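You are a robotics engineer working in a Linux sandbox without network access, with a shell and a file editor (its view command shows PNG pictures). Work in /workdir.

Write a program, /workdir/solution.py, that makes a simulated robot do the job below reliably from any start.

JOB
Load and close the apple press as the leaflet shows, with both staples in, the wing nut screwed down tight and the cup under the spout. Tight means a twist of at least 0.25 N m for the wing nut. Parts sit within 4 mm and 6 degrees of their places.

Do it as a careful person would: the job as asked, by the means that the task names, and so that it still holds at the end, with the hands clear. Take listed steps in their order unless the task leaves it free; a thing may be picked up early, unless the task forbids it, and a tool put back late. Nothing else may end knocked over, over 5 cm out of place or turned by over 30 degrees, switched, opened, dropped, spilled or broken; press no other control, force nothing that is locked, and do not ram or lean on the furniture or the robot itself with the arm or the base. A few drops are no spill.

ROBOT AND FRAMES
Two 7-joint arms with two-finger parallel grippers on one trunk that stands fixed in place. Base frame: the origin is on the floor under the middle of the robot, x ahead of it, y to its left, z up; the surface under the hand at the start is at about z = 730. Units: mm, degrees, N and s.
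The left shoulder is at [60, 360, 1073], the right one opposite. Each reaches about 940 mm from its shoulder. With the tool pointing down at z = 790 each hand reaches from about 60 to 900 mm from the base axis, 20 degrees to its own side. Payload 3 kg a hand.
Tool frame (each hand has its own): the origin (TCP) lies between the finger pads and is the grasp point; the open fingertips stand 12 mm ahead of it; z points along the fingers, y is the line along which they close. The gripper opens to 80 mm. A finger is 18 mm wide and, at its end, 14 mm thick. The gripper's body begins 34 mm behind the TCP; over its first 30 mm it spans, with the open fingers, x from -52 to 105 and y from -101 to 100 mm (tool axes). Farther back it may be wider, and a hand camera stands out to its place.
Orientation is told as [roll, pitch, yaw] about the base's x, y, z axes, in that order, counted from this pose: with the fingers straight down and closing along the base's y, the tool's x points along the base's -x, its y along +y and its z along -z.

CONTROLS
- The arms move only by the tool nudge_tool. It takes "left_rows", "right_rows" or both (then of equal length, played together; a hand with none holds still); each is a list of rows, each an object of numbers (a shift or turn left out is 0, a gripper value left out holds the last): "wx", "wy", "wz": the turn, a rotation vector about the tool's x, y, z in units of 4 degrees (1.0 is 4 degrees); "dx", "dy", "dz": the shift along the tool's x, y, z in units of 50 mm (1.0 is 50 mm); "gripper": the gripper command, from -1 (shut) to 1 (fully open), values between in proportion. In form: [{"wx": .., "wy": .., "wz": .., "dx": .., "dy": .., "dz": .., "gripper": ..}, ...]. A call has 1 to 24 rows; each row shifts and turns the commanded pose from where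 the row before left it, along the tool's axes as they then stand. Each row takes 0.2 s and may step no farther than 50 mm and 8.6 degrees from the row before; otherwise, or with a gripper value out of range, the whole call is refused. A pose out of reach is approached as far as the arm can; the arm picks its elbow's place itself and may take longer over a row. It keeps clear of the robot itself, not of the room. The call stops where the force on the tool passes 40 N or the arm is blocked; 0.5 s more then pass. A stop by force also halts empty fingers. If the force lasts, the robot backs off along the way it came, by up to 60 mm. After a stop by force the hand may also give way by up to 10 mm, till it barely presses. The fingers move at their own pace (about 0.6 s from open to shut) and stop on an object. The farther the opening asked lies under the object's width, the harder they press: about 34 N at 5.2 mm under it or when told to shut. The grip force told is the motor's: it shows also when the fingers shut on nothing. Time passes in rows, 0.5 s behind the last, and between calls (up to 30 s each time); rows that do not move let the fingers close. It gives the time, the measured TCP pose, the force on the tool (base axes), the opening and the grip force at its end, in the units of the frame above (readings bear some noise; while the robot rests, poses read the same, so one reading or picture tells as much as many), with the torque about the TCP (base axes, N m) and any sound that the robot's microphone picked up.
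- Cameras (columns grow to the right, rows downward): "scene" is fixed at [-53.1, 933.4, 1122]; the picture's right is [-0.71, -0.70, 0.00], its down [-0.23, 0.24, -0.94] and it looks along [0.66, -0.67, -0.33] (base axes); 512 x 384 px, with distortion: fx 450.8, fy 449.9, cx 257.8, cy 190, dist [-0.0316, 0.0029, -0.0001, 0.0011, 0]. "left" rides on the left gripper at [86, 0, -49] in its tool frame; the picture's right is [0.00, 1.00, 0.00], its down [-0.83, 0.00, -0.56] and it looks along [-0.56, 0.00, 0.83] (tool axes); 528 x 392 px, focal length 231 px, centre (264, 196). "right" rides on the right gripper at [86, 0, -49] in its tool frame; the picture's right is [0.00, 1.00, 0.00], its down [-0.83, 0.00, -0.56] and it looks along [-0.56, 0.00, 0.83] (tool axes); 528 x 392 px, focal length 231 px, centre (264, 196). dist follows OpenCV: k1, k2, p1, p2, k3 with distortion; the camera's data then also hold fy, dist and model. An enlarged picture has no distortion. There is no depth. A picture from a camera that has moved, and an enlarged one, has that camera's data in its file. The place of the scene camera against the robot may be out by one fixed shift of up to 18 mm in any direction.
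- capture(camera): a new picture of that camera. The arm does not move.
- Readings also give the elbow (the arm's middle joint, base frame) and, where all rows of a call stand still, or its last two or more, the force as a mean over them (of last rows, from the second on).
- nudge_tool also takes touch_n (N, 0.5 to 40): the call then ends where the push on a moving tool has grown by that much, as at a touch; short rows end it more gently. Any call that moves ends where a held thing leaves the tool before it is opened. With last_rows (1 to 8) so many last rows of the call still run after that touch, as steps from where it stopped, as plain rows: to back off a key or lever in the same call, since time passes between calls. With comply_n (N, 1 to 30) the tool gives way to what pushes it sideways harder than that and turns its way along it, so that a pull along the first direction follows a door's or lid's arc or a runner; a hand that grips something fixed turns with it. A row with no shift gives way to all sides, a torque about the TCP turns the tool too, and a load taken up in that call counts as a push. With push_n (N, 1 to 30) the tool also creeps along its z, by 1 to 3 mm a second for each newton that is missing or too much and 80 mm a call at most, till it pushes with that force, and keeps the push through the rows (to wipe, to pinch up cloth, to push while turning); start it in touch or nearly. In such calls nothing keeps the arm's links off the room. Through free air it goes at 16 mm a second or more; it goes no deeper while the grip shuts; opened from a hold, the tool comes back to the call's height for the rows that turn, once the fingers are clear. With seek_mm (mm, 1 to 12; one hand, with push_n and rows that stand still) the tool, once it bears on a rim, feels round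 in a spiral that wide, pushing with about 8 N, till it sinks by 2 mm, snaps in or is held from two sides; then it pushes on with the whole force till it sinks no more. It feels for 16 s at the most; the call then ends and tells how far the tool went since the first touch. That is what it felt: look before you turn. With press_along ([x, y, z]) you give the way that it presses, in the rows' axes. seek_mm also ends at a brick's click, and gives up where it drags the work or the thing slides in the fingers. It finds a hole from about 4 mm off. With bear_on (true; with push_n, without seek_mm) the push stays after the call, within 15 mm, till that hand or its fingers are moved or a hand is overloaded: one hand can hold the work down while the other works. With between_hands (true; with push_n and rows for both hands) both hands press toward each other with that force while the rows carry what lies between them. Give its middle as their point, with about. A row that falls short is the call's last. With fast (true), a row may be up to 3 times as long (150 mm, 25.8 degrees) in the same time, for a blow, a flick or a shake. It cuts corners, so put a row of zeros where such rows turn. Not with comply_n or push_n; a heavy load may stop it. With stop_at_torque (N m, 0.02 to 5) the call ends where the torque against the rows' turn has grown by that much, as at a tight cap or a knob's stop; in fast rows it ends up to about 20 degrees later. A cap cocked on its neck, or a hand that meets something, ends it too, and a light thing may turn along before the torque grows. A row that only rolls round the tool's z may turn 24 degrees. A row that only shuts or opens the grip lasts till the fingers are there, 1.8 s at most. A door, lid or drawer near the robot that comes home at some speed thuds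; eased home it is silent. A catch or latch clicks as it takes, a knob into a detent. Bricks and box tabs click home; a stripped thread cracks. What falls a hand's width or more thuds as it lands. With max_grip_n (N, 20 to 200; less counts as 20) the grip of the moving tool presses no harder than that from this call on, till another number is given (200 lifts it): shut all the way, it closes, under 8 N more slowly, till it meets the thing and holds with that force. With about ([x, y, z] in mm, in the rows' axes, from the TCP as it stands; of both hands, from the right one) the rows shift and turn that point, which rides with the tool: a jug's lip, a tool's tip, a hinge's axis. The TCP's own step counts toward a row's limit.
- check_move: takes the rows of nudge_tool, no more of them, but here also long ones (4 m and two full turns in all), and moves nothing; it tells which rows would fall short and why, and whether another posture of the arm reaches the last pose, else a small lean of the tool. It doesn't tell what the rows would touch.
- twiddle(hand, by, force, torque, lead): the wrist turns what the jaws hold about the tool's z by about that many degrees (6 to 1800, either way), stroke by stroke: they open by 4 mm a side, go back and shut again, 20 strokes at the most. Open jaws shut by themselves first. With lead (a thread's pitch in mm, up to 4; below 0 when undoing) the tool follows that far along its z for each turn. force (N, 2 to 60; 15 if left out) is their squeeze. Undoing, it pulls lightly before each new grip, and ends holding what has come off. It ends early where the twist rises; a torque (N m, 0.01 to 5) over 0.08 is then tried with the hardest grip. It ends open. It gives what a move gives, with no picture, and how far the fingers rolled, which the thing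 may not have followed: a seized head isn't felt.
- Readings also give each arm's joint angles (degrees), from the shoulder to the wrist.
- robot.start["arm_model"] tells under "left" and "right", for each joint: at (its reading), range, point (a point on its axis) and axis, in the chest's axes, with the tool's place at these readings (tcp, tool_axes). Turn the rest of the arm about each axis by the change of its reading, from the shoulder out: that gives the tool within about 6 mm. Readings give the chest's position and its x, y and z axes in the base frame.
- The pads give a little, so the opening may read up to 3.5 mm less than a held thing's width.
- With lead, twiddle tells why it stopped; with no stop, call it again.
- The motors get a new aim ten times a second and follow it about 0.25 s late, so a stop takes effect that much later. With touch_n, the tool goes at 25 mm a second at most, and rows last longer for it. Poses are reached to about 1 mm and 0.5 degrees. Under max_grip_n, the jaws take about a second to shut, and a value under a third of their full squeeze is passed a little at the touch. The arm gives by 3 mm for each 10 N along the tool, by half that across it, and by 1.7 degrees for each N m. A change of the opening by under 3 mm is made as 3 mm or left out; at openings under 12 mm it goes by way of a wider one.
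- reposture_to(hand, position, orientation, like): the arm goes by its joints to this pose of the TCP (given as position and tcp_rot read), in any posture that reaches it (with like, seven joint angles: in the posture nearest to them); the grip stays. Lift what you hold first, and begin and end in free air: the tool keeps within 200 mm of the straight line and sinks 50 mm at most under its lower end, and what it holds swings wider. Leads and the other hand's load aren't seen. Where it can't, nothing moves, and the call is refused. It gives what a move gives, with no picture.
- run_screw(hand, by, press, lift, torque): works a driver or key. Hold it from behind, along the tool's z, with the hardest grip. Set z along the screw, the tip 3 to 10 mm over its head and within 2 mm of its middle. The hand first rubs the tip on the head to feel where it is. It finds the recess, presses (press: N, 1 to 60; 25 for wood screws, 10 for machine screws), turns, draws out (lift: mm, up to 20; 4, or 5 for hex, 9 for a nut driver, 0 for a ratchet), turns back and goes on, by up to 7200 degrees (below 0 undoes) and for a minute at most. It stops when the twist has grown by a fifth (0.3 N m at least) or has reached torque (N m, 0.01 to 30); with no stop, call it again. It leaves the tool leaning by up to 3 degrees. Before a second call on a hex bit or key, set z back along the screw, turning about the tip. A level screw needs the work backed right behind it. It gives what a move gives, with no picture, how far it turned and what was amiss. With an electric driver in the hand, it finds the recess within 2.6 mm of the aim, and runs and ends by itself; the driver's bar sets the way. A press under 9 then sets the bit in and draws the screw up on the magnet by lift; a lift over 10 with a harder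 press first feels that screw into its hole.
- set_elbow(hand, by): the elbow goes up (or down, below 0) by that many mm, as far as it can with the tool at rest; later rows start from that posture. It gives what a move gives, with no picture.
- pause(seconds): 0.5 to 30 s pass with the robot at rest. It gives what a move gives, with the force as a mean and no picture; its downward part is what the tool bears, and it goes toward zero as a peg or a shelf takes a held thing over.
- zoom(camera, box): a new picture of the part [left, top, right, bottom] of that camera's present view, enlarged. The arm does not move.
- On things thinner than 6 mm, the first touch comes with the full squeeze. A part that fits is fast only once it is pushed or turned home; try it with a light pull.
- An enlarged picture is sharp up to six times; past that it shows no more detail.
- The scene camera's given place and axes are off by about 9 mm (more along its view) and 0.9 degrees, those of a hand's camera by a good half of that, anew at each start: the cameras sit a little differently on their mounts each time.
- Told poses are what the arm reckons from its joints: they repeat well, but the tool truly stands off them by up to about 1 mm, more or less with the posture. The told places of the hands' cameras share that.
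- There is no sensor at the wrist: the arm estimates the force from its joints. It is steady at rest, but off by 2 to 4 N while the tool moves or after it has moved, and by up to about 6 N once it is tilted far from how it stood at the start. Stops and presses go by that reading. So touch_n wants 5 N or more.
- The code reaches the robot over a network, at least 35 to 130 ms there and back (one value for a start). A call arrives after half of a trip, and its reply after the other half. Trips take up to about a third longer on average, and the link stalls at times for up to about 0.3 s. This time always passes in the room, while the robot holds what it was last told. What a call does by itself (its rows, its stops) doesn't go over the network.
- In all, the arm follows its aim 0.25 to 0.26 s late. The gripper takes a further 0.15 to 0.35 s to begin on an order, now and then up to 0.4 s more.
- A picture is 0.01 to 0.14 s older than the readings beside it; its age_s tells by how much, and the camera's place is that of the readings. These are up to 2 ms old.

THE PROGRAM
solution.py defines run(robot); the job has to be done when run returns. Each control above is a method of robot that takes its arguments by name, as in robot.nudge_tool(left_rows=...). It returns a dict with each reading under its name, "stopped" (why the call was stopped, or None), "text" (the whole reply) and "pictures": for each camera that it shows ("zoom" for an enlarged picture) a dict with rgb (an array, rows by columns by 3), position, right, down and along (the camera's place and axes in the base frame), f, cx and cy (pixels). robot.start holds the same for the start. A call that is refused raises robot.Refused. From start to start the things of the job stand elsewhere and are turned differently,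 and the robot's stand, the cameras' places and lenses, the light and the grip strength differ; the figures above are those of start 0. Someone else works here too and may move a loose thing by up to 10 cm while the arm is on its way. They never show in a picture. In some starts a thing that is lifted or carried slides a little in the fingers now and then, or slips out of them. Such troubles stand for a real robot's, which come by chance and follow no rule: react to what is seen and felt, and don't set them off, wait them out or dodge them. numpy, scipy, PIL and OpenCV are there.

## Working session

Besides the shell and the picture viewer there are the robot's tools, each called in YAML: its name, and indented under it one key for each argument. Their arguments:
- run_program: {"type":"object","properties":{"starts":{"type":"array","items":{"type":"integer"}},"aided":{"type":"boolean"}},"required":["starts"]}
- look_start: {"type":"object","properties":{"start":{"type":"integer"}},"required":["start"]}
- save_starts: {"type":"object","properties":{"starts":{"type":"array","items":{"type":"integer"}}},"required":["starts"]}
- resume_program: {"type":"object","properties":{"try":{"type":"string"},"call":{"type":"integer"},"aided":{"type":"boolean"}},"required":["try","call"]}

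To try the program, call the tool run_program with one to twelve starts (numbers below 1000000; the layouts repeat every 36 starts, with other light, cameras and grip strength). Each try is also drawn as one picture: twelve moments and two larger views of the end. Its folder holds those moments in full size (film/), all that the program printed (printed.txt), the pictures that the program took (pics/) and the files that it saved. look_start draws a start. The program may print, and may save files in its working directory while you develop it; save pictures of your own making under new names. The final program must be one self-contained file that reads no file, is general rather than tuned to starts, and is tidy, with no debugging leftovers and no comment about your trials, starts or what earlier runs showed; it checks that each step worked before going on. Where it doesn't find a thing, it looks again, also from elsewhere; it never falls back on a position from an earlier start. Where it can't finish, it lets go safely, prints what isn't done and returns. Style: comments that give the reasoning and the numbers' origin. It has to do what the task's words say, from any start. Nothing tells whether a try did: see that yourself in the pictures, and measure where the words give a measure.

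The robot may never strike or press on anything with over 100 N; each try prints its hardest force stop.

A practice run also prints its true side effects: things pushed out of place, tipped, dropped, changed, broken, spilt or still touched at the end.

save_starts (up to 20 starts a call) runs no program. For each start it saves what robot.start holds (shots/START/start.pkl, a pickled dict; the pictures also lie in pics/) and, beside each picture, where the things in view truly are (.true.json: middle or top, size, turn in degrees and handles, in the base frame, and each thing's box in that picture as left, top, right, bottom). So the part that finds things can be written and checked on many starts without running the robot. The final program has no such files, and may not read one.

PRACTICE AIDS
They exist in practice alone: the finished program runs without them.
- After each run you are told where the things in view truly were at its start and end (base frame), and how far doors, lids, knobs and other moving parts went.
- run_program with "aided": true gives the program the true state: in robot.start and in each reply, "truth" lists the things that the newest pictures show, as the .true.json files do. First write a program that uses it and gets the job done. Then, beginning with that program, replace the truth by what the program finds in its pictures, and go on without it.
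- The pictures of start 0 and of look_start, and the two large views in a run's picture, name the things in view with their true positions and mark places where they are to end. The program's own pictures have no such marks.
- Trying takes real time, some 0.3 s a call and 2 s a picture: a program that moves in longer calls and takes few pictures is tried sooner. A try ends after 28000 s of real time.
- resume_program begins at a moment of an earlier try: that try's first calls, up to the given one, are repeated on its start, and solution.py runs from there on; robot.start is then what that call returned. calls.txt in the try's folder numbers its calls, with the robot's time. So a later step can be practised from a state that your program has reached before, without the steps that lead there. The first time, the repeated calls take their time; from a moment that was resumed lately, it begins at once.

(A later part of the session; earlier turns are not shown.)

```bash
cd /workdir; wc -l dev/src/*.py dev/*.py; cat dev/src/10_geometry.py
```

```text
   179 dev/src/10_geometry.py
   244 dev/src/20_parts.py
   342 dev/src/30_planning.py
    94 dev/src/40_hands.py
    23 dev/e1.py
    81 dev/geo.py
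    13 dev/lay.py
    56 dev/lib0.py
    10 dev/logs.py
    82 dev/meas.py
   132 dev/phys.py
   859 dev/press.py
  2115 total
"""Loads and closes the apple press with two arms, guided by the hand cameras.

The parts are found in a survey of the table and measured by fitting solid models to
the edges in the pictures. A planner picks hand and grip for each part; the screw
stands high above most places, so the hand mostly has to lean. A part that no grip
takes straight to its place is put down on a free spot first. Each part is looked at
before the grip, in the hand, and in its place. Units: mm, degrees, N.
"""
import itertools
from dataclasses import dataclass, replace

import cv2
import numpy as np
from numpy.linalg import inv, norm
from scipy.spatial import ConvexHull
from scipy.spatial.transform import Rotation

HANDS = ("left", "right")
TABLE = 730.0  # height of the table, from the task


class Trouble(Exception):
    """A step did not work; the text tells what was seen or felt."""


# ---------------------------------------------------------------- frames and solids

def rot(vector):
    return Rotation.from_rotvec(vector, degrees=True).as_matrix()


def rotvec(matrix):
    return Rotation.from_matrix(matrix).as_rotvec(degrees=True)


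def frame(position=(0, 0, 0), axes=np.eye(3)):
    pose = np.eye(4)
    pose[:3, :3], pose[:3, 3] = axes, position
    return pose


def upright(x, y, z, yaw):
    return frame((x, y, z), rot([0, 0, yaw]))


def twist(step):
    """The frame for three shifts and three turns."""
    return frame(step[:3], rot(step[3:6]))


def apply(pose, points):
    return np.asarray(points, float) @ pose[:3, :3].T + pose[:3, 3]


def shifted(pose, x=0.0, y=0.0, z=0.0):
    return frame((x, y, z)) @ pose


def at_height(pose, z):
    return shifted(pose, z=z - pose[2, 3])


def yaw_of(pose):
    return np.degrees(np.arctan2(pose[1, 0] - pose[0, 1], pose[0, 0] + pose[1, 1]))


def tilt_of(pose):
    return np.degrees(np.arccos(np.clip(pose[2, 2], -1, 1)))


def wrap(angle, period=360.0):
    return (angle + period / 2) % period - period / 2


def between(start, end, share):
    turn = rot(share * rotvec(end[:3, :3] @ start[:3, :3].T))
    return frame(start[:3, 3] + share * (end[:3, 3] - start[:3, 3]), turn @ start[:3, :3])


def apart(first, second):
    """Distance and angle between two frames."""
    return norm(first[:3, 3] - second[:3, 3]), norm(rotvec(first[:3, :3].T @ second[:3, :3]))


def box(x0, x1, y0, y1, z0, z1):
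    return np.array(list(itertools.product((x0, x1), (y0, y1), (z0, z1))), float)


def arc(radius, z, first, last, count, x=0.0, y=0.0):
    angle = np.radians(np.linspace(first, last, count))
    return np.c_[x + radius * np.cos(angle), y + radius * np.sin(angle), np.full(count, float(z))]


def circle(radius, z, x=0.0, y=0.0, count=36):
    return arc(radius, z, 0, 360 - 360 / count, count, x, y)


def lathe(profile, x=0.0, y=0.0, count=36):
    return np.vstack([circle(radius, z, x, y, count) for radius, z in profile])


def segment(radius, chord, z, count=19):
    """The outline of the part of a disc that lies beyond y = chord."""
    first = np.degrees(np.arcsin(chord / radius))
    return arc(radius, z, first, 180 - first, count)


class Solid:
    """The convex hull of some points; a plain one hides things but shows no edges."""

    def __init__(self, points, plain=False):
        hull = ConvexHull(points)
        faces = hull.equations
        self.corners = hull.points[hull.vertices]
        self.triangles = hull.points[hull.simplices]
        self.planes = faces[np.unique(np.round(faces, 4), axis=0, return_index=True)[1]]
        self.middle = self.corners.mean(0)
        self.radius = norm(self.corners - self.middle, axis=1).max()
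        edges = [[*hull.points[np.delete(hull.simplices[i], k)], faces[i, :3], faces[j, :3]]
                 for i in range(len(faces)) for k, j in enumerate(hull.neighbors[i])
                 if j > i and faces[i, :3] @ faces[j, :3] < 0.99999 and not plain]
        self.edges = np.array(edges).reshape(-1, 4, 3)  # two ends, two face normals

    def surface(self, gap):
        """Points all over the solid, about gap apart."""
        points = []
        for a, b, c in self.triangles:
            count = int(np.ceil(max(norm(a - b), norm(b - c), norm(c - a)) / gap)) * 2
            i, j = np.tril_indices(count + 1)
            points.append(a + np.outer(i, b - a) / count + np.outer(j, c - b) / count)
        points = np.vstack([self.corners] + points)
        keep = np.unique(np.round(points / gap), axis=0, return_index=True)[1]
        return points[np.union1d(keep, np.arange(len(self.corners)))]


class Shape:
    """Convex solids, and closed lines drawn on their level faces (holes, rims, the cup's ring)."""

    def __init__(self, solids, lines=()):
        self.solids = solids
        self.corners = np.vstack([solid.corners for solid in solids])
        self.middle = (self.corners.min(0) + self.corners.max(0)) / 2
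        self.radius = norm(self.corners - self.middle, axis=1).max()
        drawn = [np.stack([line, np.roll(line, 1, 0), 0 * line + [0, 0, 1], 0 * line], 1) for line in lines]
        self.edges = np.vstack([solid.edges for solid in solids] + drawn)

    def surface(self, gap):
        return np.vstack([solid.surface(gap) for solid in self.solids])

    def hides(self, eye, points, swell=-0.15):
        """Which points lie behind the shape, grown by swell, as seen from the eye."""
        hidden = np.zeros(len(points), bool)
        length = norm(points - eye, axis=1)
        rays = (points - eye) / length[:, None]
        for solid in self.solids:
            middle = solid.middle - eye
            near = np.flatnonzero(~hidden & (middle @ middle - (rays @ middle) ** 2 < (solid.radius + 5) ** 2))
            if len(near):
                slope = rays[near] @ solid.planes[:, :3].T + 1e-12
                reach = (swell - solid.planes[:, :3] @ eye - solid.planes[:, 3]) / slope
                enters = np.where(slope < 0, reach, 0).max(1)
                leaves = np.where(slope > 0, reach, np.inf).min(1)
                hidden[near] = enters < np.minimum(leaves, length[near] - 0.4)
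        return hidden

    def outline(self, eye, gap):
        """Points gap apart on the silhouette and the creases in sight, with their directions."""
        a, b, first, second = self.edges.transpose(1, 0, 2)
        front, back = ((eye - a) * first).sum(1) > 0, ((eye - a) * second).sum(1) > 0
        shown = np.flatnonzero((front != back) | (front & ((first * second).sum(1) < 0.7)))
        length = norm(b - a, axis=1)[shown]
        ends = np.cumsum(length)
        along = np.arange(gap / 2, length.sum(), gap)
        k = np.minimum(np.searchsorted(ends, along), len(ends) - 1)
        direction = (b - a)[shown[k]] / length[k, None]
        points = b[shown[k]] - direction * (ends[k] - along)[:, None]
        seen = ~self.hides(eye, points)
        return points[seen], direction[seen]
```

```bash
cd /workdir; cat dev/src/20_parts.py
```

```text
# ---------------------------------------------------------------- the parts
# Sizes are measured in enlarged pictures of the parts. Each frame lies on the part's
# foot; for half-round parts in the middle of the full circle, the part towards +y.
# The stand's frame lies on the table under the screw, x towards the spout.

BASE_TOP, TRAY_FLOOR, DISC_TOP, SCREW_TOP = 15.0, 76.0, 80.0, 248.0
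BAG_HEIGHT, BASKET_HEIGHT, LUG_TOP = 74.0, 88.0, 74.0
BOARD_THICKNESS, BLOCK_HEIGHT, PLATE_HEIGHT = 12.0, 22.0, 20.0
STAVE_PITCH, HOLE_X, HOLE_Y, RING_X = 16.16, 95.0, 12.0, 146.8
PRONG, HOLDER_TOP, HOLDER_SEAT = 30.0, 34.0, 31.0


def stand_shape():
    return Shape([Solid(box(-110, 190, -110, 110, 0, BASE_TOP)),
                  Solid(lathe([(103.7, 72), (103.7, 89.3)], count=48)),
                  Solid(box(102, 130, -11.8, 11.8, 70, 89.3)),
                  Solid(lathe([(7.3, DISC_TOP), (7.3, SCREW_TOP - 2), (5.3, SCREW_TOP)], count=20))],
                 [circle(27.9, BASE_TOP + 0.2, RING_X), circle(32.1, BASE_TOP + 0.2, RING_X),
                  circle(100, 89.5, count=48)])


def bag_shape():
    profile = [(69, 18, 0), (71.5, 15.8, 6), (72, 15, 20), (72, 15, 54), (71.3, 15.5, 66), (67, 16.8, 71),
               (62, 20, BAG_HEIGHT)]
    return Shape([Solid(np.vstack([segment(*ring) for ring in profile]))])


def basket_shape():
    staves = [Solid(apply(upright(0, 0, 0, 90 + k * STAVE_PITCH), box(76, 83.7, -8.8, 8.8, 0, BASKET_HEIGHT - 0.4)))
              for k in range(-5, 6)]
    lugs = [Solid(box(84, 104.2, 4.2, 19.7, 58, LUG_TOP) * [side, 1, 1]) for side in (1, -1)]
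    return Shape(staves + lugs, [circle(3.4, LUG_TOP + 0.2, side * HOLE_X, HOLE_Y, 16) for side in (1, -1)])


def staple_shape():
    prongs = [Solid(lathe([(0.8, 0), (2.5, 5), (2.5, PRONG)], y=side * HOLE_Y, count=12)) for side in (1, -1)]
    return Shape(prongs + [Solid(box(-4, 4, -16, 16, PRONG, PRONG + 6)),
                           Solid(box(-2.5, 2.5, -11, 11, PRONG + 6, PRONG + 30))])


def holder_shape():
    return Shape([Solid(box(-18, 18, -55, 55, 0, HOLDER_TOP)), Solid(box(-28, 28, -57, 57, 0, 4))])


def board_shape():
    plank = np.vstack([segment(73.5, 2, z) for z in (0, BOARD_THICKNESS)])
    return Shape([Solid(plank), Solid(box(-19.6, 19.6, 32.4, 47.6, BOARD_THICKNESS, 28))])


def block_shape():
    return Shape([Solid(box(-12, 12, -50, 50, 0, BLOCK_HEIGHT))])


def plate_shape():
    return Shape([Solid(lathe([(44, 0), (44, 6)])), Solid(lathe([(17, 6), (17, PLATE_HEIGHT)]))],
                 [circle(9, PLATE_HEIGHT + 0.2)])


def nut_shape():
    wings = [Solid(lathe([(radius, side * a), (radius, side * b)], count=16)[:, [2, 0, 1]] + [0, 0, 18])
             for side in (1, -1) for radius, a, b in ((5.6, 17, 45), (8.4, 45, 58))]
    return Shape([Solid(lathe([(18, 0), (18, 30)]))] + wings, [circle(8, 30.2)])


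def cup_shape():
    return Shape([Solid(lathe([(23.4, 0), (27, 44)]))], [circle(24.2, 44.2)])


def leaflet_shape():
    # An A3 card that leans back on a prop; x runs along its lower edge, y backwards.
    return Shape([Solid(np.vstack([box(-210, 210, -88, -86, 0, 0), box(-210, 210, 50, 52, 266, 266)])),
                  Solid(np.vstack([box(-200, 200, -80, 88, 0, 0), box(-200, 200, 51, 52, 255, 255)]), plain=True)])


# ---------------------------------------------------------------- the gripper and its grips

DOWN = np.diag([-1.0, 1.0, -1.0])  # the tool's axes at roll = pitch = yaw = 0
CAMERA = frame((86, 0, -49), Rotation.from_matrix([[0, -0.827, -0.562], [1, 0, 0], [0, -0.562, 0.827]]).as_matrix())

# Tool frame; from the task's figures and from pictures taken by the other hand.
# A finger's y counts from its pad.
FINGER = Shape([Solid(box(-9, 9, 0, 14, -9, 12)),
                Solid(np.vstack([box(-9, 9, 6, 14, -9, -9), box(-10.5, 10.5, 8, 26, -35, -25)]))])
HOUSING = Shape([Solid(np.vstack([box(-19, 19, -102, 101, -35, -35), box(-25, 25, -104, 101, -112, -112)])),
                 Solid(box(-52, -28, -17, 17, -77, -40)),
                 Solid(box(74, 108, -14, 14, -70, -33)),
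                 Solid(np.vstack([box(74, 80, -5, 5, -68, -56), box(22, 28, -5, 5, -108, -96)])),
                 Solid(lathe([(46, -105), (46, -260)], count=12)),
                 Solid(box(-40, 40, -90, -40, -152, -108))])
FINGER_POINTS, HOUSING_POINTS = FINGER.surface(4), HOUSING.surface(9)


def finger_points(opening):
    one = FINGER_POINTS + [0, opening / 2, 0]
    return np.vstack([one, one * [1, -1, 1]])


def tool_axes(heading, lean, roll=0.0):
    """The hand leans towards the heading, the camera on its upper side; below 0 away from it."""
    return rot([0, 0, heading]) @ rot([roll, 0, 0]) @ rot([0, lean, 0]) @ DOWN


class Grip:
    """A way to hold a part: the tool's frame in the part's. Low cost means a surer hold.

    A grip that is rolled or skewed against the part's faces reaches farther. The part
    then turns to lie flat on the pads (seated), so such a grip is not exact.
    """

    def __init__(self, x, y, tip, heading, lean, width, cost=0.0, roll=0.0, skew=0.0, exact=True):
        # tip is the height of the fingers' lowest corner: 12 mm ahead of the TCP, 9 mm aside.
        depth = 12 * np.cos(np.radians(lean)) + 9 * abs(np.sin(np.radians(lean)))
        self.tool = frame((x, y, tip + depth), tool_axes(heading + skew, lean, roll))
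        self.seated = frame((x, y, tip + depth), tool_axes(heading, lean))
        self.width, self.lean, self.roll = width, lean, roll
        self.exact = exact and not roll and not skew
        self.cost = cost + abs(lean) / 60 + abs(roll) / 5 + abs(skew) / 12


def bag_grips():
    # Across the bag. At the press the inner finger has to pass the screw, hence off the middle.
    for x, heading, lean in itertools.product((0, 26, -26), (0, 180), (0, 15, -15, 25, -25, 35, 45)):
        back = np.sqrt(72 ** 2 - max(abs(x) - 9, 0) ** 2)
        yield Grip(x, (15 + back) / 2, 46 + max(lean - 30, 0) / 4, heading, lean, back - 15, abs(x) / 40)
    for heading, lean, side in itertools.product((0, 180), (0, 25, 45), (1, -1)):
        for roll, skew in ((12, 0), (0, 30), (12, 30), (-12, 30), (20, 30), (-20, 30)):
            yield Grip(0, 43.5, 46 + max(lean - 30, 0) / 4, heading, lean, 57, 0, side * roll, side * skew)


def basket_grips():
    # On the top of one stave; the middle ones carry the half in balance.
    for k, flip, lean in itertools.product(range(-4, 5), (0, 180), (0, -25, 25, 45, 52)):
        x, y, _ = apply(upright(0, 0, 0, k * STAVE_PITCH), [0, 80, 0])
        yield Grip(x, y, BASKET_HEIGHT - (17 if lean > 40 else 20), k * STAVE_PITCH + flip, lean, 8, 0.15 * k * k)


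def staple_grips():
    # By the tab's narrow sides the gripper's long body passes beside the screw.
    for x, heading, lean in itertools.product((2, -2), (0, 180), (0, -15, 20, 40)):
        yield Grip(x, 0, PRONG + 11, heading, lean, 22)
    for heading, lean in itertools.product((90, -90), (0, -25, 25, 45)):
        yield Grip(0, 0, PRONG + 11, heading, lean, 5, 1.0)


def board_grips():
    # By the handle, lengthwise or across.
    for flip, lean in itertools.product((0, 180), (0, -20, 20, -35, 35, 45)):
        yield Grip(0, 40, BOARD_THICKNESS + 2, 90 + flip, lean, 39.5)
        for x in (0, 10, -10):
            yield Grip(x, 40, BOARD_THICKNESS + 2, flip, lean, 15.5, 0.2 + abs(x) / 40)


def block_grips():
    for y, heading, lean in itertools.product((0, 14, -14, 26, -26), (90, -90), (0, -20, 20, -35, 35, 45)):
        yield Grip(0, y, 3, heading, lean, 24, abs(y) / 40)


def plate_grips():
    for heading, lean in itertools.product(range(0, 360, 30), (0, -20, 20, 35)):
        yield Grip(0, 0, 7.5, heading, lean, 34)


def nut_grips():
    # By the hub; the wings pass out between the fingers up to 40 degrees askew.
    for flip, askew, tip in itertools.product((0, 180), (0, 20, -20, 40, -40), (9, 18)):
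        for lean, roll in ((0, 0), (-25, 0), (25, 0), (0, 15), (0, -15)):
            yield Grip(0, 0, tip, flip + askew, lean, 36, abs(askew) / 50 + (tip - 9) / 20, roll, exact=not lean)


def cup_grips():
    # A high grip, a little off the middle, keeps even an upright hand clear of the spout.
    for heading in range(0, 360, 30):
        for lean in (0, -15, -28, 20, 40, 58):
            yield Grip(0, 0, 19, heading, lean, 52.5)
        for lean in (0, -10):
            yield Grip(*rot([0, 0, heading])[:2, 0] * -5, 33, heading, lean, 54, 0.8)


class Kind:
    """A sort of part. period: the turn after which it looks the same, 0 if it is round."""

    def __init__(self, name, shape, count, period, grips=()):
        self.name, self.shape, self.count, self.period = name, shape, count, period
        self.choices = list(itertools.product(HANDS, grips))
        self.points = shape.surface(9)


STAND = Kind("stand", stand_shape(), 1, 360)
LEAFLET = Kind("leaflet", leaflet_shape(), 1, 360)
HOLDER = Kind("staple holder", holder_shape(), 1, 180)
BAG = Kind("bag", bag_shape(), 2, 360, bag_grips())
BASKET = Kind("basket half", basket_shape(), 2, 360, basket_grips())
STAPLE = Kind("staple", staple_shape(), 2, 180, staple_grips())
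BOARD = Kind("board", board_shape(), 2, 360, board_grips())
BLOCK = Kind("block", block_shape(), 4, 180, block_grips())
PLATE = Kind("thrust plate", plate_shape(), 1, 0, plate_grips())
NUT = Kind("wing nut", nut_shape(), 1, 180, nut_grips())
CUP = Kind("cup", cup_shape(), 1, 0, cup_grips())


class Thing:
    """A part and where it is believed to be; place is set once it sits on the press."""

    def __init__(self, kind, pose):
        self.kind, self.pose, self.place = kind, pose, None

    def middle(self):
        return apply(self.pose, self.kind.shape.middle)


class Place:
    """Where a part goes, in the stand's frame.

    It comes in level from the offset entry, at the height rise above the place, and
    then sinks. fall is how far it may be let drop where the fingers find no room.
    """

    def __init__(self, kind, pose, entry=(0, 0), rise=20.0, fall=0.0, period=None):
        self.kind, self.pose, self.entry, self.rise, self.fall = kind, pose, entry, rise, fall
        self.period = kind.period if period is None else period

    def poses(self):
        return [self.pose @ upright(0, 0, 0, yaw) for yaw in range(0, 360, self.period or 30)]


def leaflet_steps():
    """The leaflet's steps 2 to 10; x and y are scaled off its view from above."""
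    boards = DISC_TOP + BAG_HEIGHT
    lower = boards + BOARD_THICKNESS
    upper = lower + BLOCK_HEIGHT
    plate = upper + BLOCK_HEIGHT
    sides = (1, -1)
    return [[Place(BAG, upright(0, 0, DISC_TOP, 90 - 90 * s), (0, 45 * s), 25) for s in sides],
            [Place(BASKET, upright(0, 0, TRAY_FLOOR, 90 - 90 * s), (0, 60 * s), 30, fall=14) for s in sides],
            [Place(STAPLE, upright(HOLE_X * s, 0, TRAY_FLOOR + LUG_TOP - PRONG, 0), (15 * s, 0), PRONG + 8)
             for s in sides],
            [Place(BOARD, upright(0, 0, boards, 90 - 90 * s), (0, 40 * s), 42) for s in sides],
            [Place(BLOCK, upright(40 * s, 0, lower, 0), (20 * s, 0), 28) for s in sides],
            [Place(BLOCK, upright(0, 30 * s, upper, 90), (0, 25 * s), 15) for s in sides],
            [Place(PLATE, upright(0, 0, plate, 0), rise=SCREW_TOP - plate + 8)],
            [Place(NUT, upright(0, 0, SCREW_TOP - 2, 0), rise=10, period=0)],
            [Place(CUP, upright(RING_X, 0, BASE_TOP, 0), (30, 0), 4)]]
```

```bash
cd /workdir; cat dev/src/30_planning.py
```

```text
# ---------------------------------------------------------------- reach and room

WRIST = 207.0  # behind the TCP, from the arm's model


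class Arm:
    """The arm's kinematics from robot.start["arm_model"], for many postures at a time."""

    def __init__(self, start, hand):
        model = start["arm_model"][hand]
        chest = frame(start["chest position"], np.array(start["chest axes"]).T)
        self.at = np.array(model["at"], float)
        self.low, self.high = np.array(model["range"], float).T
        self.low[3] = 36  # the elbow's bend at which the arm is fully stretched
        self.points = apply(chest, model["point"])
        self.axes = np.array(model["axis"]) @ chest[:3, :3].T
        self.axes /= norm(self.axes, axis=1)[:, None]
        self.tool = chest @ frame(model["tcp"], Rotation.from_matrix(np.array(model["tool_axes"]).T).as_matrix())
        self.shoulder = self.points[0]
        self.columns = np.array([apply(chest, start["arm_model"][side]["point"][0])[:2] for side in HANDS])
        self.easy = np.array([0, 10, 0, 110, 0, 70, (self.low[6] + self.high[6]) / 2])

    def forward(self, joints):
        """The tool's frame, and a point and the direction of each joint's axis."""
        turn, shift = np.tile(np.eye(3), (len(joints), 1, 1)), np.zeros((len(joints), 3))
        points, axes = [], []
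        for point, axis, angle in zip(self.points, self.axes, np.radians(joints - self.at).T):
            points.append(turn @ point + shift)
            axes.append(turn @ axis)
            cross = np.cross(np.eye(3), axis)
            turn = turn @ (np.eye(3) + np.sin(angle)[:, None, None] * cross
                           + (1 - np.cos(angle))[:, None, None] * (cross @ cross))
            shift = points[-1] - turn @ point
        tool = np.tile(np.eye(4), (len(joints), 1, 1))
        tool[:, :3, :3], tool[:, :3, 3] = turn @ self.tool[:3, :3], turn @ self.tool[:3, 3] + shift
        return tool, np.stack(points, 1), np.stack(axes, 1)

    def clear(self, tools):
        """Whether hand and wrist keep off the columns, 180 mm thick, that the two arms stand on."""
        probes = np.array([[0, 100, -70], [0, -100, -70], [110, 0, -50], [0, 0, -WRIST], [0, 0, -WRIST - 70]])
        points = np.einsum("nij,kj->nki", tools[:, :2, :3], probes) + tools[:, None, :2, 3]
        return (norm(points[:, :, None] - self.columns, axis=3).min(2) > [135, 135, 135, 195, 185]).all(1)

    def approach(self, joints, goals, rounds, relax=0.0):
        """Damped least squares towards the goals; relax eases the posture meanwhile.

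        Gives the joints and what is left of the way in mm (a degree counts as 5 mm).
        """
        for left in range(rounds, -1, -1):
            tool, points, axes = self.forward(joints)
            turn = Rotation.from_matrix(goals[:, :3, :3] @ tool[:, :3, :3].transpose(0, 2, 1)).as_rotvec()
            error = np.hstack([(goals[:, :3, 3] - tool[:, :3, 3]) / 300, turn])
            if left == 0:
                return joints, np.where(self.clear(goals), 300 * norm(error, axis=1), np.inf)
            jacobian = np.concatenate([np.cross(axes, tool[:, None, :3, 3] - points) / 300, axes], 2)
            stuck = np.minimum(joints - self.low, self.high - joints) < 0.5
            pull = np.zeros_like(joints)
            if left > 3:
                near = np.clip(25 - (joints - self.low), 0, 25) - np.clip(25 - (self.high - joints), 0, 25)
                pull = relax * np.radians((self.easy - joints) * [0.1, 0.3, 1, 0, 0.15, 0.1, 0] + near)
            weighted = jacobian * np.where(stuck, 0.1, 1)[..., None]
            wanted = error - np.einsum("nji,nj->ni", jacobian, pull)
            gram = jacobian.transpose(0, 2, 1) @ weighted + 3e-4 * np.eye(6)
            step = np.degrees(pull + (weighted @ np.linalg.solve(gram, wanted[..., None]))[..., 0])
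            step *= np.minimum(1, 20 / (np.abs(step).max(1, keepdims=True) + 1e-9))
            joints = np.clip(joints + step, self.low, self.high)

    def strain(self, joints, miss):
        """0 for an easy posture, more towards the joints' ends, infinite for a pose out of reach."""
        room = np.minimum(joints - self.low, self.high - joints)
        tight = (np.clip(1 - room / [25, 25, 25, 22, 25, 25, 25], 0, 1) ** 2).max(-1)
        elbow_out = np.abs(np.sin(np.radians(joints[..., 1])) * np.sin(np.radians(joints[..., 2])))
        cost = 3 * tight + 1.5 * elbow_out + (joints[..., 4] / 120) ** 2
        return np.where((miss < 1.5) & (room.min(-1) > 1.5), cost, np.inf)

    def solve(self, goals):
        """An elbow-up posture for each goal, and its strain."""
        goals = np.asarray(goals)
        wrist = goals[:, :3, 3] - WRIST * goals[:, :3, 2] - self.shoulder
        bearing = np.degrees(np.arctan2(wrist[:, 1], wrist[:, 0]))
        heading = np.degrees(np.arctan2(-goals[:, 0, 1], goals[:, 1, 1]))
        seed = np.tile(self.easy, (len(goals), 1))
        seed[:, 0] = bearing * np.sign(self.axes[0, 2])
        seed[:, 6] += wrap((heading - bearing) * np.sign(self.axes[6, 2]) - self.easy[6])
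        joints, miss = self.approach(np.clip(seed, self.low + 5, self.high - 5), goals, 30, relax=0.3)
        return joints, self.strain(joints, miss)

    def follow(self, joints, paths):
        """The last postures and all strains along paths of frames, moving as little as the robot's control does."""
        strains = []
        for goals in np.asarray(paths).transpose(1, 0, 2, 3):
            joints, miss = self.approach(joints, goals, 3)
            strains.append(self.strain(joints, miss))
        return joints, np.stack(strains, 1)

    def gate(self, pose):
        """A frame turned like this one, within easy reach and 110 mm above the screw."""
        wrist = (pose[:3, 3] - WRIST * pose[:3, 2] - self.shoulder)[:2]
        pull = wrist * (np.clip(norm(wrist), 330, 520) / norm(wrist) - 1)
        return shifted(at_height(pose, TABLE + SCREW_TOP + 110), *pull)


class Relief:
    """The heights of all things over a grid. Grips come and go vertically, so this is all they need."""

    CELL = 2.0
    CORNER = np.array([-200.0, -1100.0])
    SHAPE = (750, 1250)

    def __init__(self, things):
        self.heights = np.full(self.SHAPE, TABLE, np.float32)
        self.grown = {}
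        for thing in things:
            for solid in thing.kind.shape.solids:
                self.add(solid, thing.pose)

    def add(self, solid, pose):
        cells = (apply(pose, solid.corners)[:, :2] - self.CORNER) / self.CELL
        low = np.clip(np.floor(cells.min(0)).astype(int), 0, self.SHAPE)
        high = np.clip(np.ceil(cells.max(0)).astype(int) + 1, 0, self.SHAPE)
        grid = np.mgrid[low[0]:high[0], low[1]:high[1]].transpose(1, 2, 0) * self.CELL + self.CORNER
        planes = solid.planes @ inv(pose)
        level = -(grid @ planes[:, :2].T + planes[:, 3]) / (planes[:, 2] + 1e-9)
        top, bottom = level[..., planes[:, 2] >= -1e-9].min(-1), level[..., planes[:, 2] < -1e-9].max(-1)
        patch = self.heights[low[0]:high[0], low[1]:high[1]]
        np.maximum(patch, np.where(top >= bottom, top, 0), out=patch, casting="unsafe")

    def clearance(self, poses, points, margin):
        """For each pose, how high its points stay above all that is within margin of them sideways."""
        if margin not in self.grown:
            size = 2 * int(round(margin / self.CELL)) + 1
            self.grown[margin] = cv2.dilate(self.heights, cv2.getStructuringElement(cv2.MORPH_ELLIPSE, (size, size)))
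        gaps = []
        for pose in poses:
            moved = apply(pose, points)
            i, j = np.clip(np.rint((moved[:, :2] - self.CORNER) / self.CELL), 0, np.subtract(self.SHAPE, 1)).T
            gaps.append((moved[:, 2] - self.grown[margin][i.astype(int), j.astype(int)]).min())
        return np.array(gaps)

    def crowding(self, tool, opening):
        """0 where the hand has ample room, more where it has little, infinite where it does not fit."""
        if (self.clearance([tool], finger_points(opening), 0)[0] < 0.5
                or self.clearance([tool], HOUSING_POINTS, 2)[0] < 2):
            return np.inf
        tight = [self.clearance([tool], finger_points(opening), 2)[0] < 0.5,
                 self.clearance([tool], HOUSING_POINTS, 6)[0] < 4,
                 self.clearance([tool], HOUSING_POINTS, 12)[0] < 4]
        return float(np.dot(tight, [1.0, 1.0, 0.4]))


# ---------------------------------------------------------------- planning a transfer

HOVER = 60.0  # the look before a grip is taken from this far above it
RELEASE = 8.0  # the jaws open by this much to let go
OPENINGS = (26.0, 12.0)  # and by this much more than the part's width to take it
DETOUR = 2.5  # the cost of putting a part down on the way, on the scale of strain and crowding


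class Goal:
    """A pose for the part, with the way in to it in the base frame; place is None on the table."""

    def __init__(self, pose, place=None, stand=None):
        self.pose, self.place = pose, place
        self.entry = stand[:3, :2] @ place.entry if place else np.zeros(3)
        self.rise = place.rise if place else 20.0
        self.fall = place.fall if place else 0.0

    def above(self):
        return shifted(self.pose, z=self.rise)

    def outside(self):
        return shifted(self.above(), *self.entry)


@dataclass
class Plan:
    """One transfer: a hand takes a thing with a grip and carries it to a goal."""

    hand: str
    thing: Thing
    grip: Grip
    opening: float
    goal: Goal
    cost: float
    turn: float = 0.0  # about the vertical, while carrying
    strain: float = 0.0
    joints: np.ndarray = None  # at the start of the path
    path: list = None  # of the tool, from above the grip to the release


def level_way(start, end, turn, count=12):
    """Frames on a straight line, turning about the vertical by about turn degrees."""
    rest = upright(0, 0, 0, -turn) @ end
    return [frame(start[:3, 3] + share * (end[:3, 3] - start[:3, 3]),
                  rot([0, 0, share * turn]) @ between(start, rest, share)[:3, :3])
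            for share in np.linspace(0, 1, count + 1)]


def turns_between(start, end):
    """The turns about the vertical that lead from one tool frame to the other, the short one first."""
    turn = yaw_of(frame(axes=end[:3, :3] @ start[:3, :3].T))
    return [turn] + ([turn - np.sign(turn) * 360] if abs(turn) > 25 else [])


def way_over(relief, start, end, turn, load):
    """Up, across and down again, 16 mm clear of all things with the hand and the points of its load."""
    steps = int(max(norm(end[:2, 3] - start[:2, 3]) / 25, abs(turn) / 10)) + 2
    across = level_way(at_height(start, 0), at_height(end, 0), turn, steps)
    height = 16 - relief.clearance(across, np.vstack([HOUSING_POINTS, load]), 16).min()
    return level_way(*(at_height(pose, max(pose[2, 3], height)) for pose in (start, end)), turn) + [end]


def load_of(kind, held, width):
    """The points of the fingers and of what they hold, in the tool's frame."""
    return np.vstack([apply(held, kind.points), finger_points(width)])


class Planner:
    """Picks hand, grip and way. A choice is a pair of a hand and a grip."""

    def __init__(self, arms):
        self.arms = arms

    def strains(self, choices, tools):
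        """For each choice, the worst strain among its tool frames."""
        strains = np.full(len(choices), np.inf)
        for hand, arm in self.arms.items():
            own = [i for i, choice in enumerate(choices) if choice[0] == hand]
            if own:
                strains[own] = arm.solve(np.concatenate([tools[i] for i in own]))[1].reshape(len(own), -1).max(1)
        return strains

    def takes(self, poses, choices, relief):
        """For a part at each of the poses, {choice: (opening, cost)} of the choices that fit."""
        options, tools = [], []
        for index, pose in enumerate(poses):
            fits = {grip: self.opening(pose, grip, relief) for grip in {grip: None for _, grip in choices}}
            for choice in choices:
                if fits[choice[1]]:
                    options.append((index, choice, *fits[choice[1]]))
                    tools.append([shifted(pose @ choice[1].tool, z=z) for z in (0, HOVER)])
        found = [{} for _ in poses]
        for (index, choice, opening, cost), strain in zip(options, self.strains([o[1] for o in options], tools)):
            if np.isfinite(strain):
                found[index][choice] = opening, cost + strain
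        return found

    @staticmethod
    def opening(pose, grip, relief):
        """The widest opening with which the grip fits, and its cost; None if it does not fit."""
        for extra in OPENINGS:
            # A rolled grip meets the part with the pads' edges, so it needs the full opening.
            opening = 80.0 if grip.roll else min(80.0, grip.width + extra)
            cost = relief.crowding(pose @ grip.tool, opening)
            if np.isfinite(cost):
                return opening, grip.cost + cost + (OPENINGS[0] - extra) / 20
        return None

    def gives(self, goals, choices, relief):
        """{choice: [(goal, cost)]} of the choices that can put a part down at one of the goals."""
        options, tools = [], []
        for goal in goals:
            fits = {grip: relief.crowding(shifted(goal.pose @ grip.seated, z=goal.fall), grip.width + RELEASE)
                    for grip in {grip: None for _, grip in choices} if grip.exact or not goal.place}
            for choice in choices:
                if np.isfinite(fits.get(choice[1], np.inf)):
                    options.append((choice, goal, fits[choice[1]]))
                    tools.append([goal.pose @ choice[1].seated, shifted(goal.outside() @ choice[1].seated, z=30)])
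        found = {}
        for (choice, goal, cost), strain in zip(options, self.strains([o[0] for o in options], tools)):
            if np.isfinite(strain):
                found.setdefault(choice, []).append((goal, cost + strain))
        return found

    @staticmethod
    def pair(thing, takes, gives):
        return [Plan(choice[0], thing, choice[1], opening, goal, cost + more)
                for choice, (opening, cost) in takes.items() for goal, more in gives.get(choice, [])]

    def route(self, plans, others, tries=30):
        """Those of the cheapest plans whose whole path the arm can follow, the best first.

        others(thing) gives the relief of all things but that one.
        """
        routed = []
        for hand, arm in self.arms.items():
            tried = []
            for plan in sorted((plan for plan in plans if plan.hand == hand), key=lambda plan: plan.cost)[:tries]:
                seated = plan.grip.seated
                take, give = plan.thing.pose @ plan.grip.tool, plan.goal.outside() @ seated
                load = load_of(plan.thing.kind, inv(seated), plan.grip.width)
                for turn in turns_between(take, give):
                    way = way_over(others(plan.thing), shifted(take, z=HOVER), give, turn, load)
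                    path = [shifted(take, z=HOVER), take, between(take, way[0], 0.5), *way,
                            plan.goal.above() @ seated, plan.goal.pose @ seated]
                    tried.append(replace(plan, turn=turn, path=path))
            if tried:
                starts, _ = arm.solve([plan.path[0] for plan in tried])
                strains = arm.follow(starts, [plan.path for plan in tried])[1].max(1)
                routed += [replace(plan, joints=start, strain=strain, cost=plan.cost + strain + abs(plan.turn) / 360)
                           for plan, start, strain in zip(tried, starts, strains) if np.isfinite(strain)]
        return sorted(routed, key=lambda plan: plan.cost)

    def via_table(self, thing, takes, gives, spots, others):
        """The first legs of transfers in which the thing is put down on one of the spots and taken anew."""
        kind, relief = thing.kind, others(thing)
        onward = {choice: min(cost for _, cost in found) for choice, found in gives.items()}
        first = best_choices({choice: cost for choice, (_, cost) in takes.items()})
        second = best_choices(onward)
        goals = [Goal(upright(*spot, TABLE, yaw) @ frame(-kind.shape.middle * [1, 1, 0]))
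                 for spot in spots for yaw in range(0, kind.period or 30, 30)]
        rest = {}
        for goal, retakes in zip(goals, self.takes([goal.pose for goal in goals], second, relief)):
            if retakes:
                rest[goal] = min(cost + onward[choice] for choice, (_, cost) in retakes.items())
        plans = self.pair(thing, takes, self.gives(list(rest), first, relief))
        return self.route([replace(plan, cost=plan.cost + rest[plan.goal] + DETOUR) for plan in plans], others)


def best_choices(costs, count=4):
    """The cheapest few choices of each hand."""
    ranked = sorted(costs, key=costs.get)
    return [choice for hand in HANDS for choice in [choice for choice in ranked if choice[0] == hand][:count]]


def free_spots(relief, known, radius, count=16):
    """Spots on the table, spread out and with the most room first.

    known are points that surely lie on the table; the spots stay within their hull.
    """
    free = np.zeros(Relief.SHAPE, np.uint8)
    hull = cv2.convexHull(np.int32((np.array(known) - Relief.CORNER) / Relief.CELL)[:, ::-1].copy())
    cv2.fillConvexPoly(free, hull, 1)
    room = np.minimum(cv2.distanceTransform(np.uint8(relief.heights <= TABLE), cv2.DIST_L2, 5) * Relief.CELL,
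                      radius + 90) * free
    spots = []
    while len(spots) < count and room.max() > radius + 12:
        i, j = np.unravel_index(room.argmax(), room.shape)
        spots.append(np.array([i, j]) * Relief.CELL + Relief.CORNER)
        cv2.circle(room, (int(j), int(i)), int(110 / Relief.CELL), 0, -1)
    return spots
```

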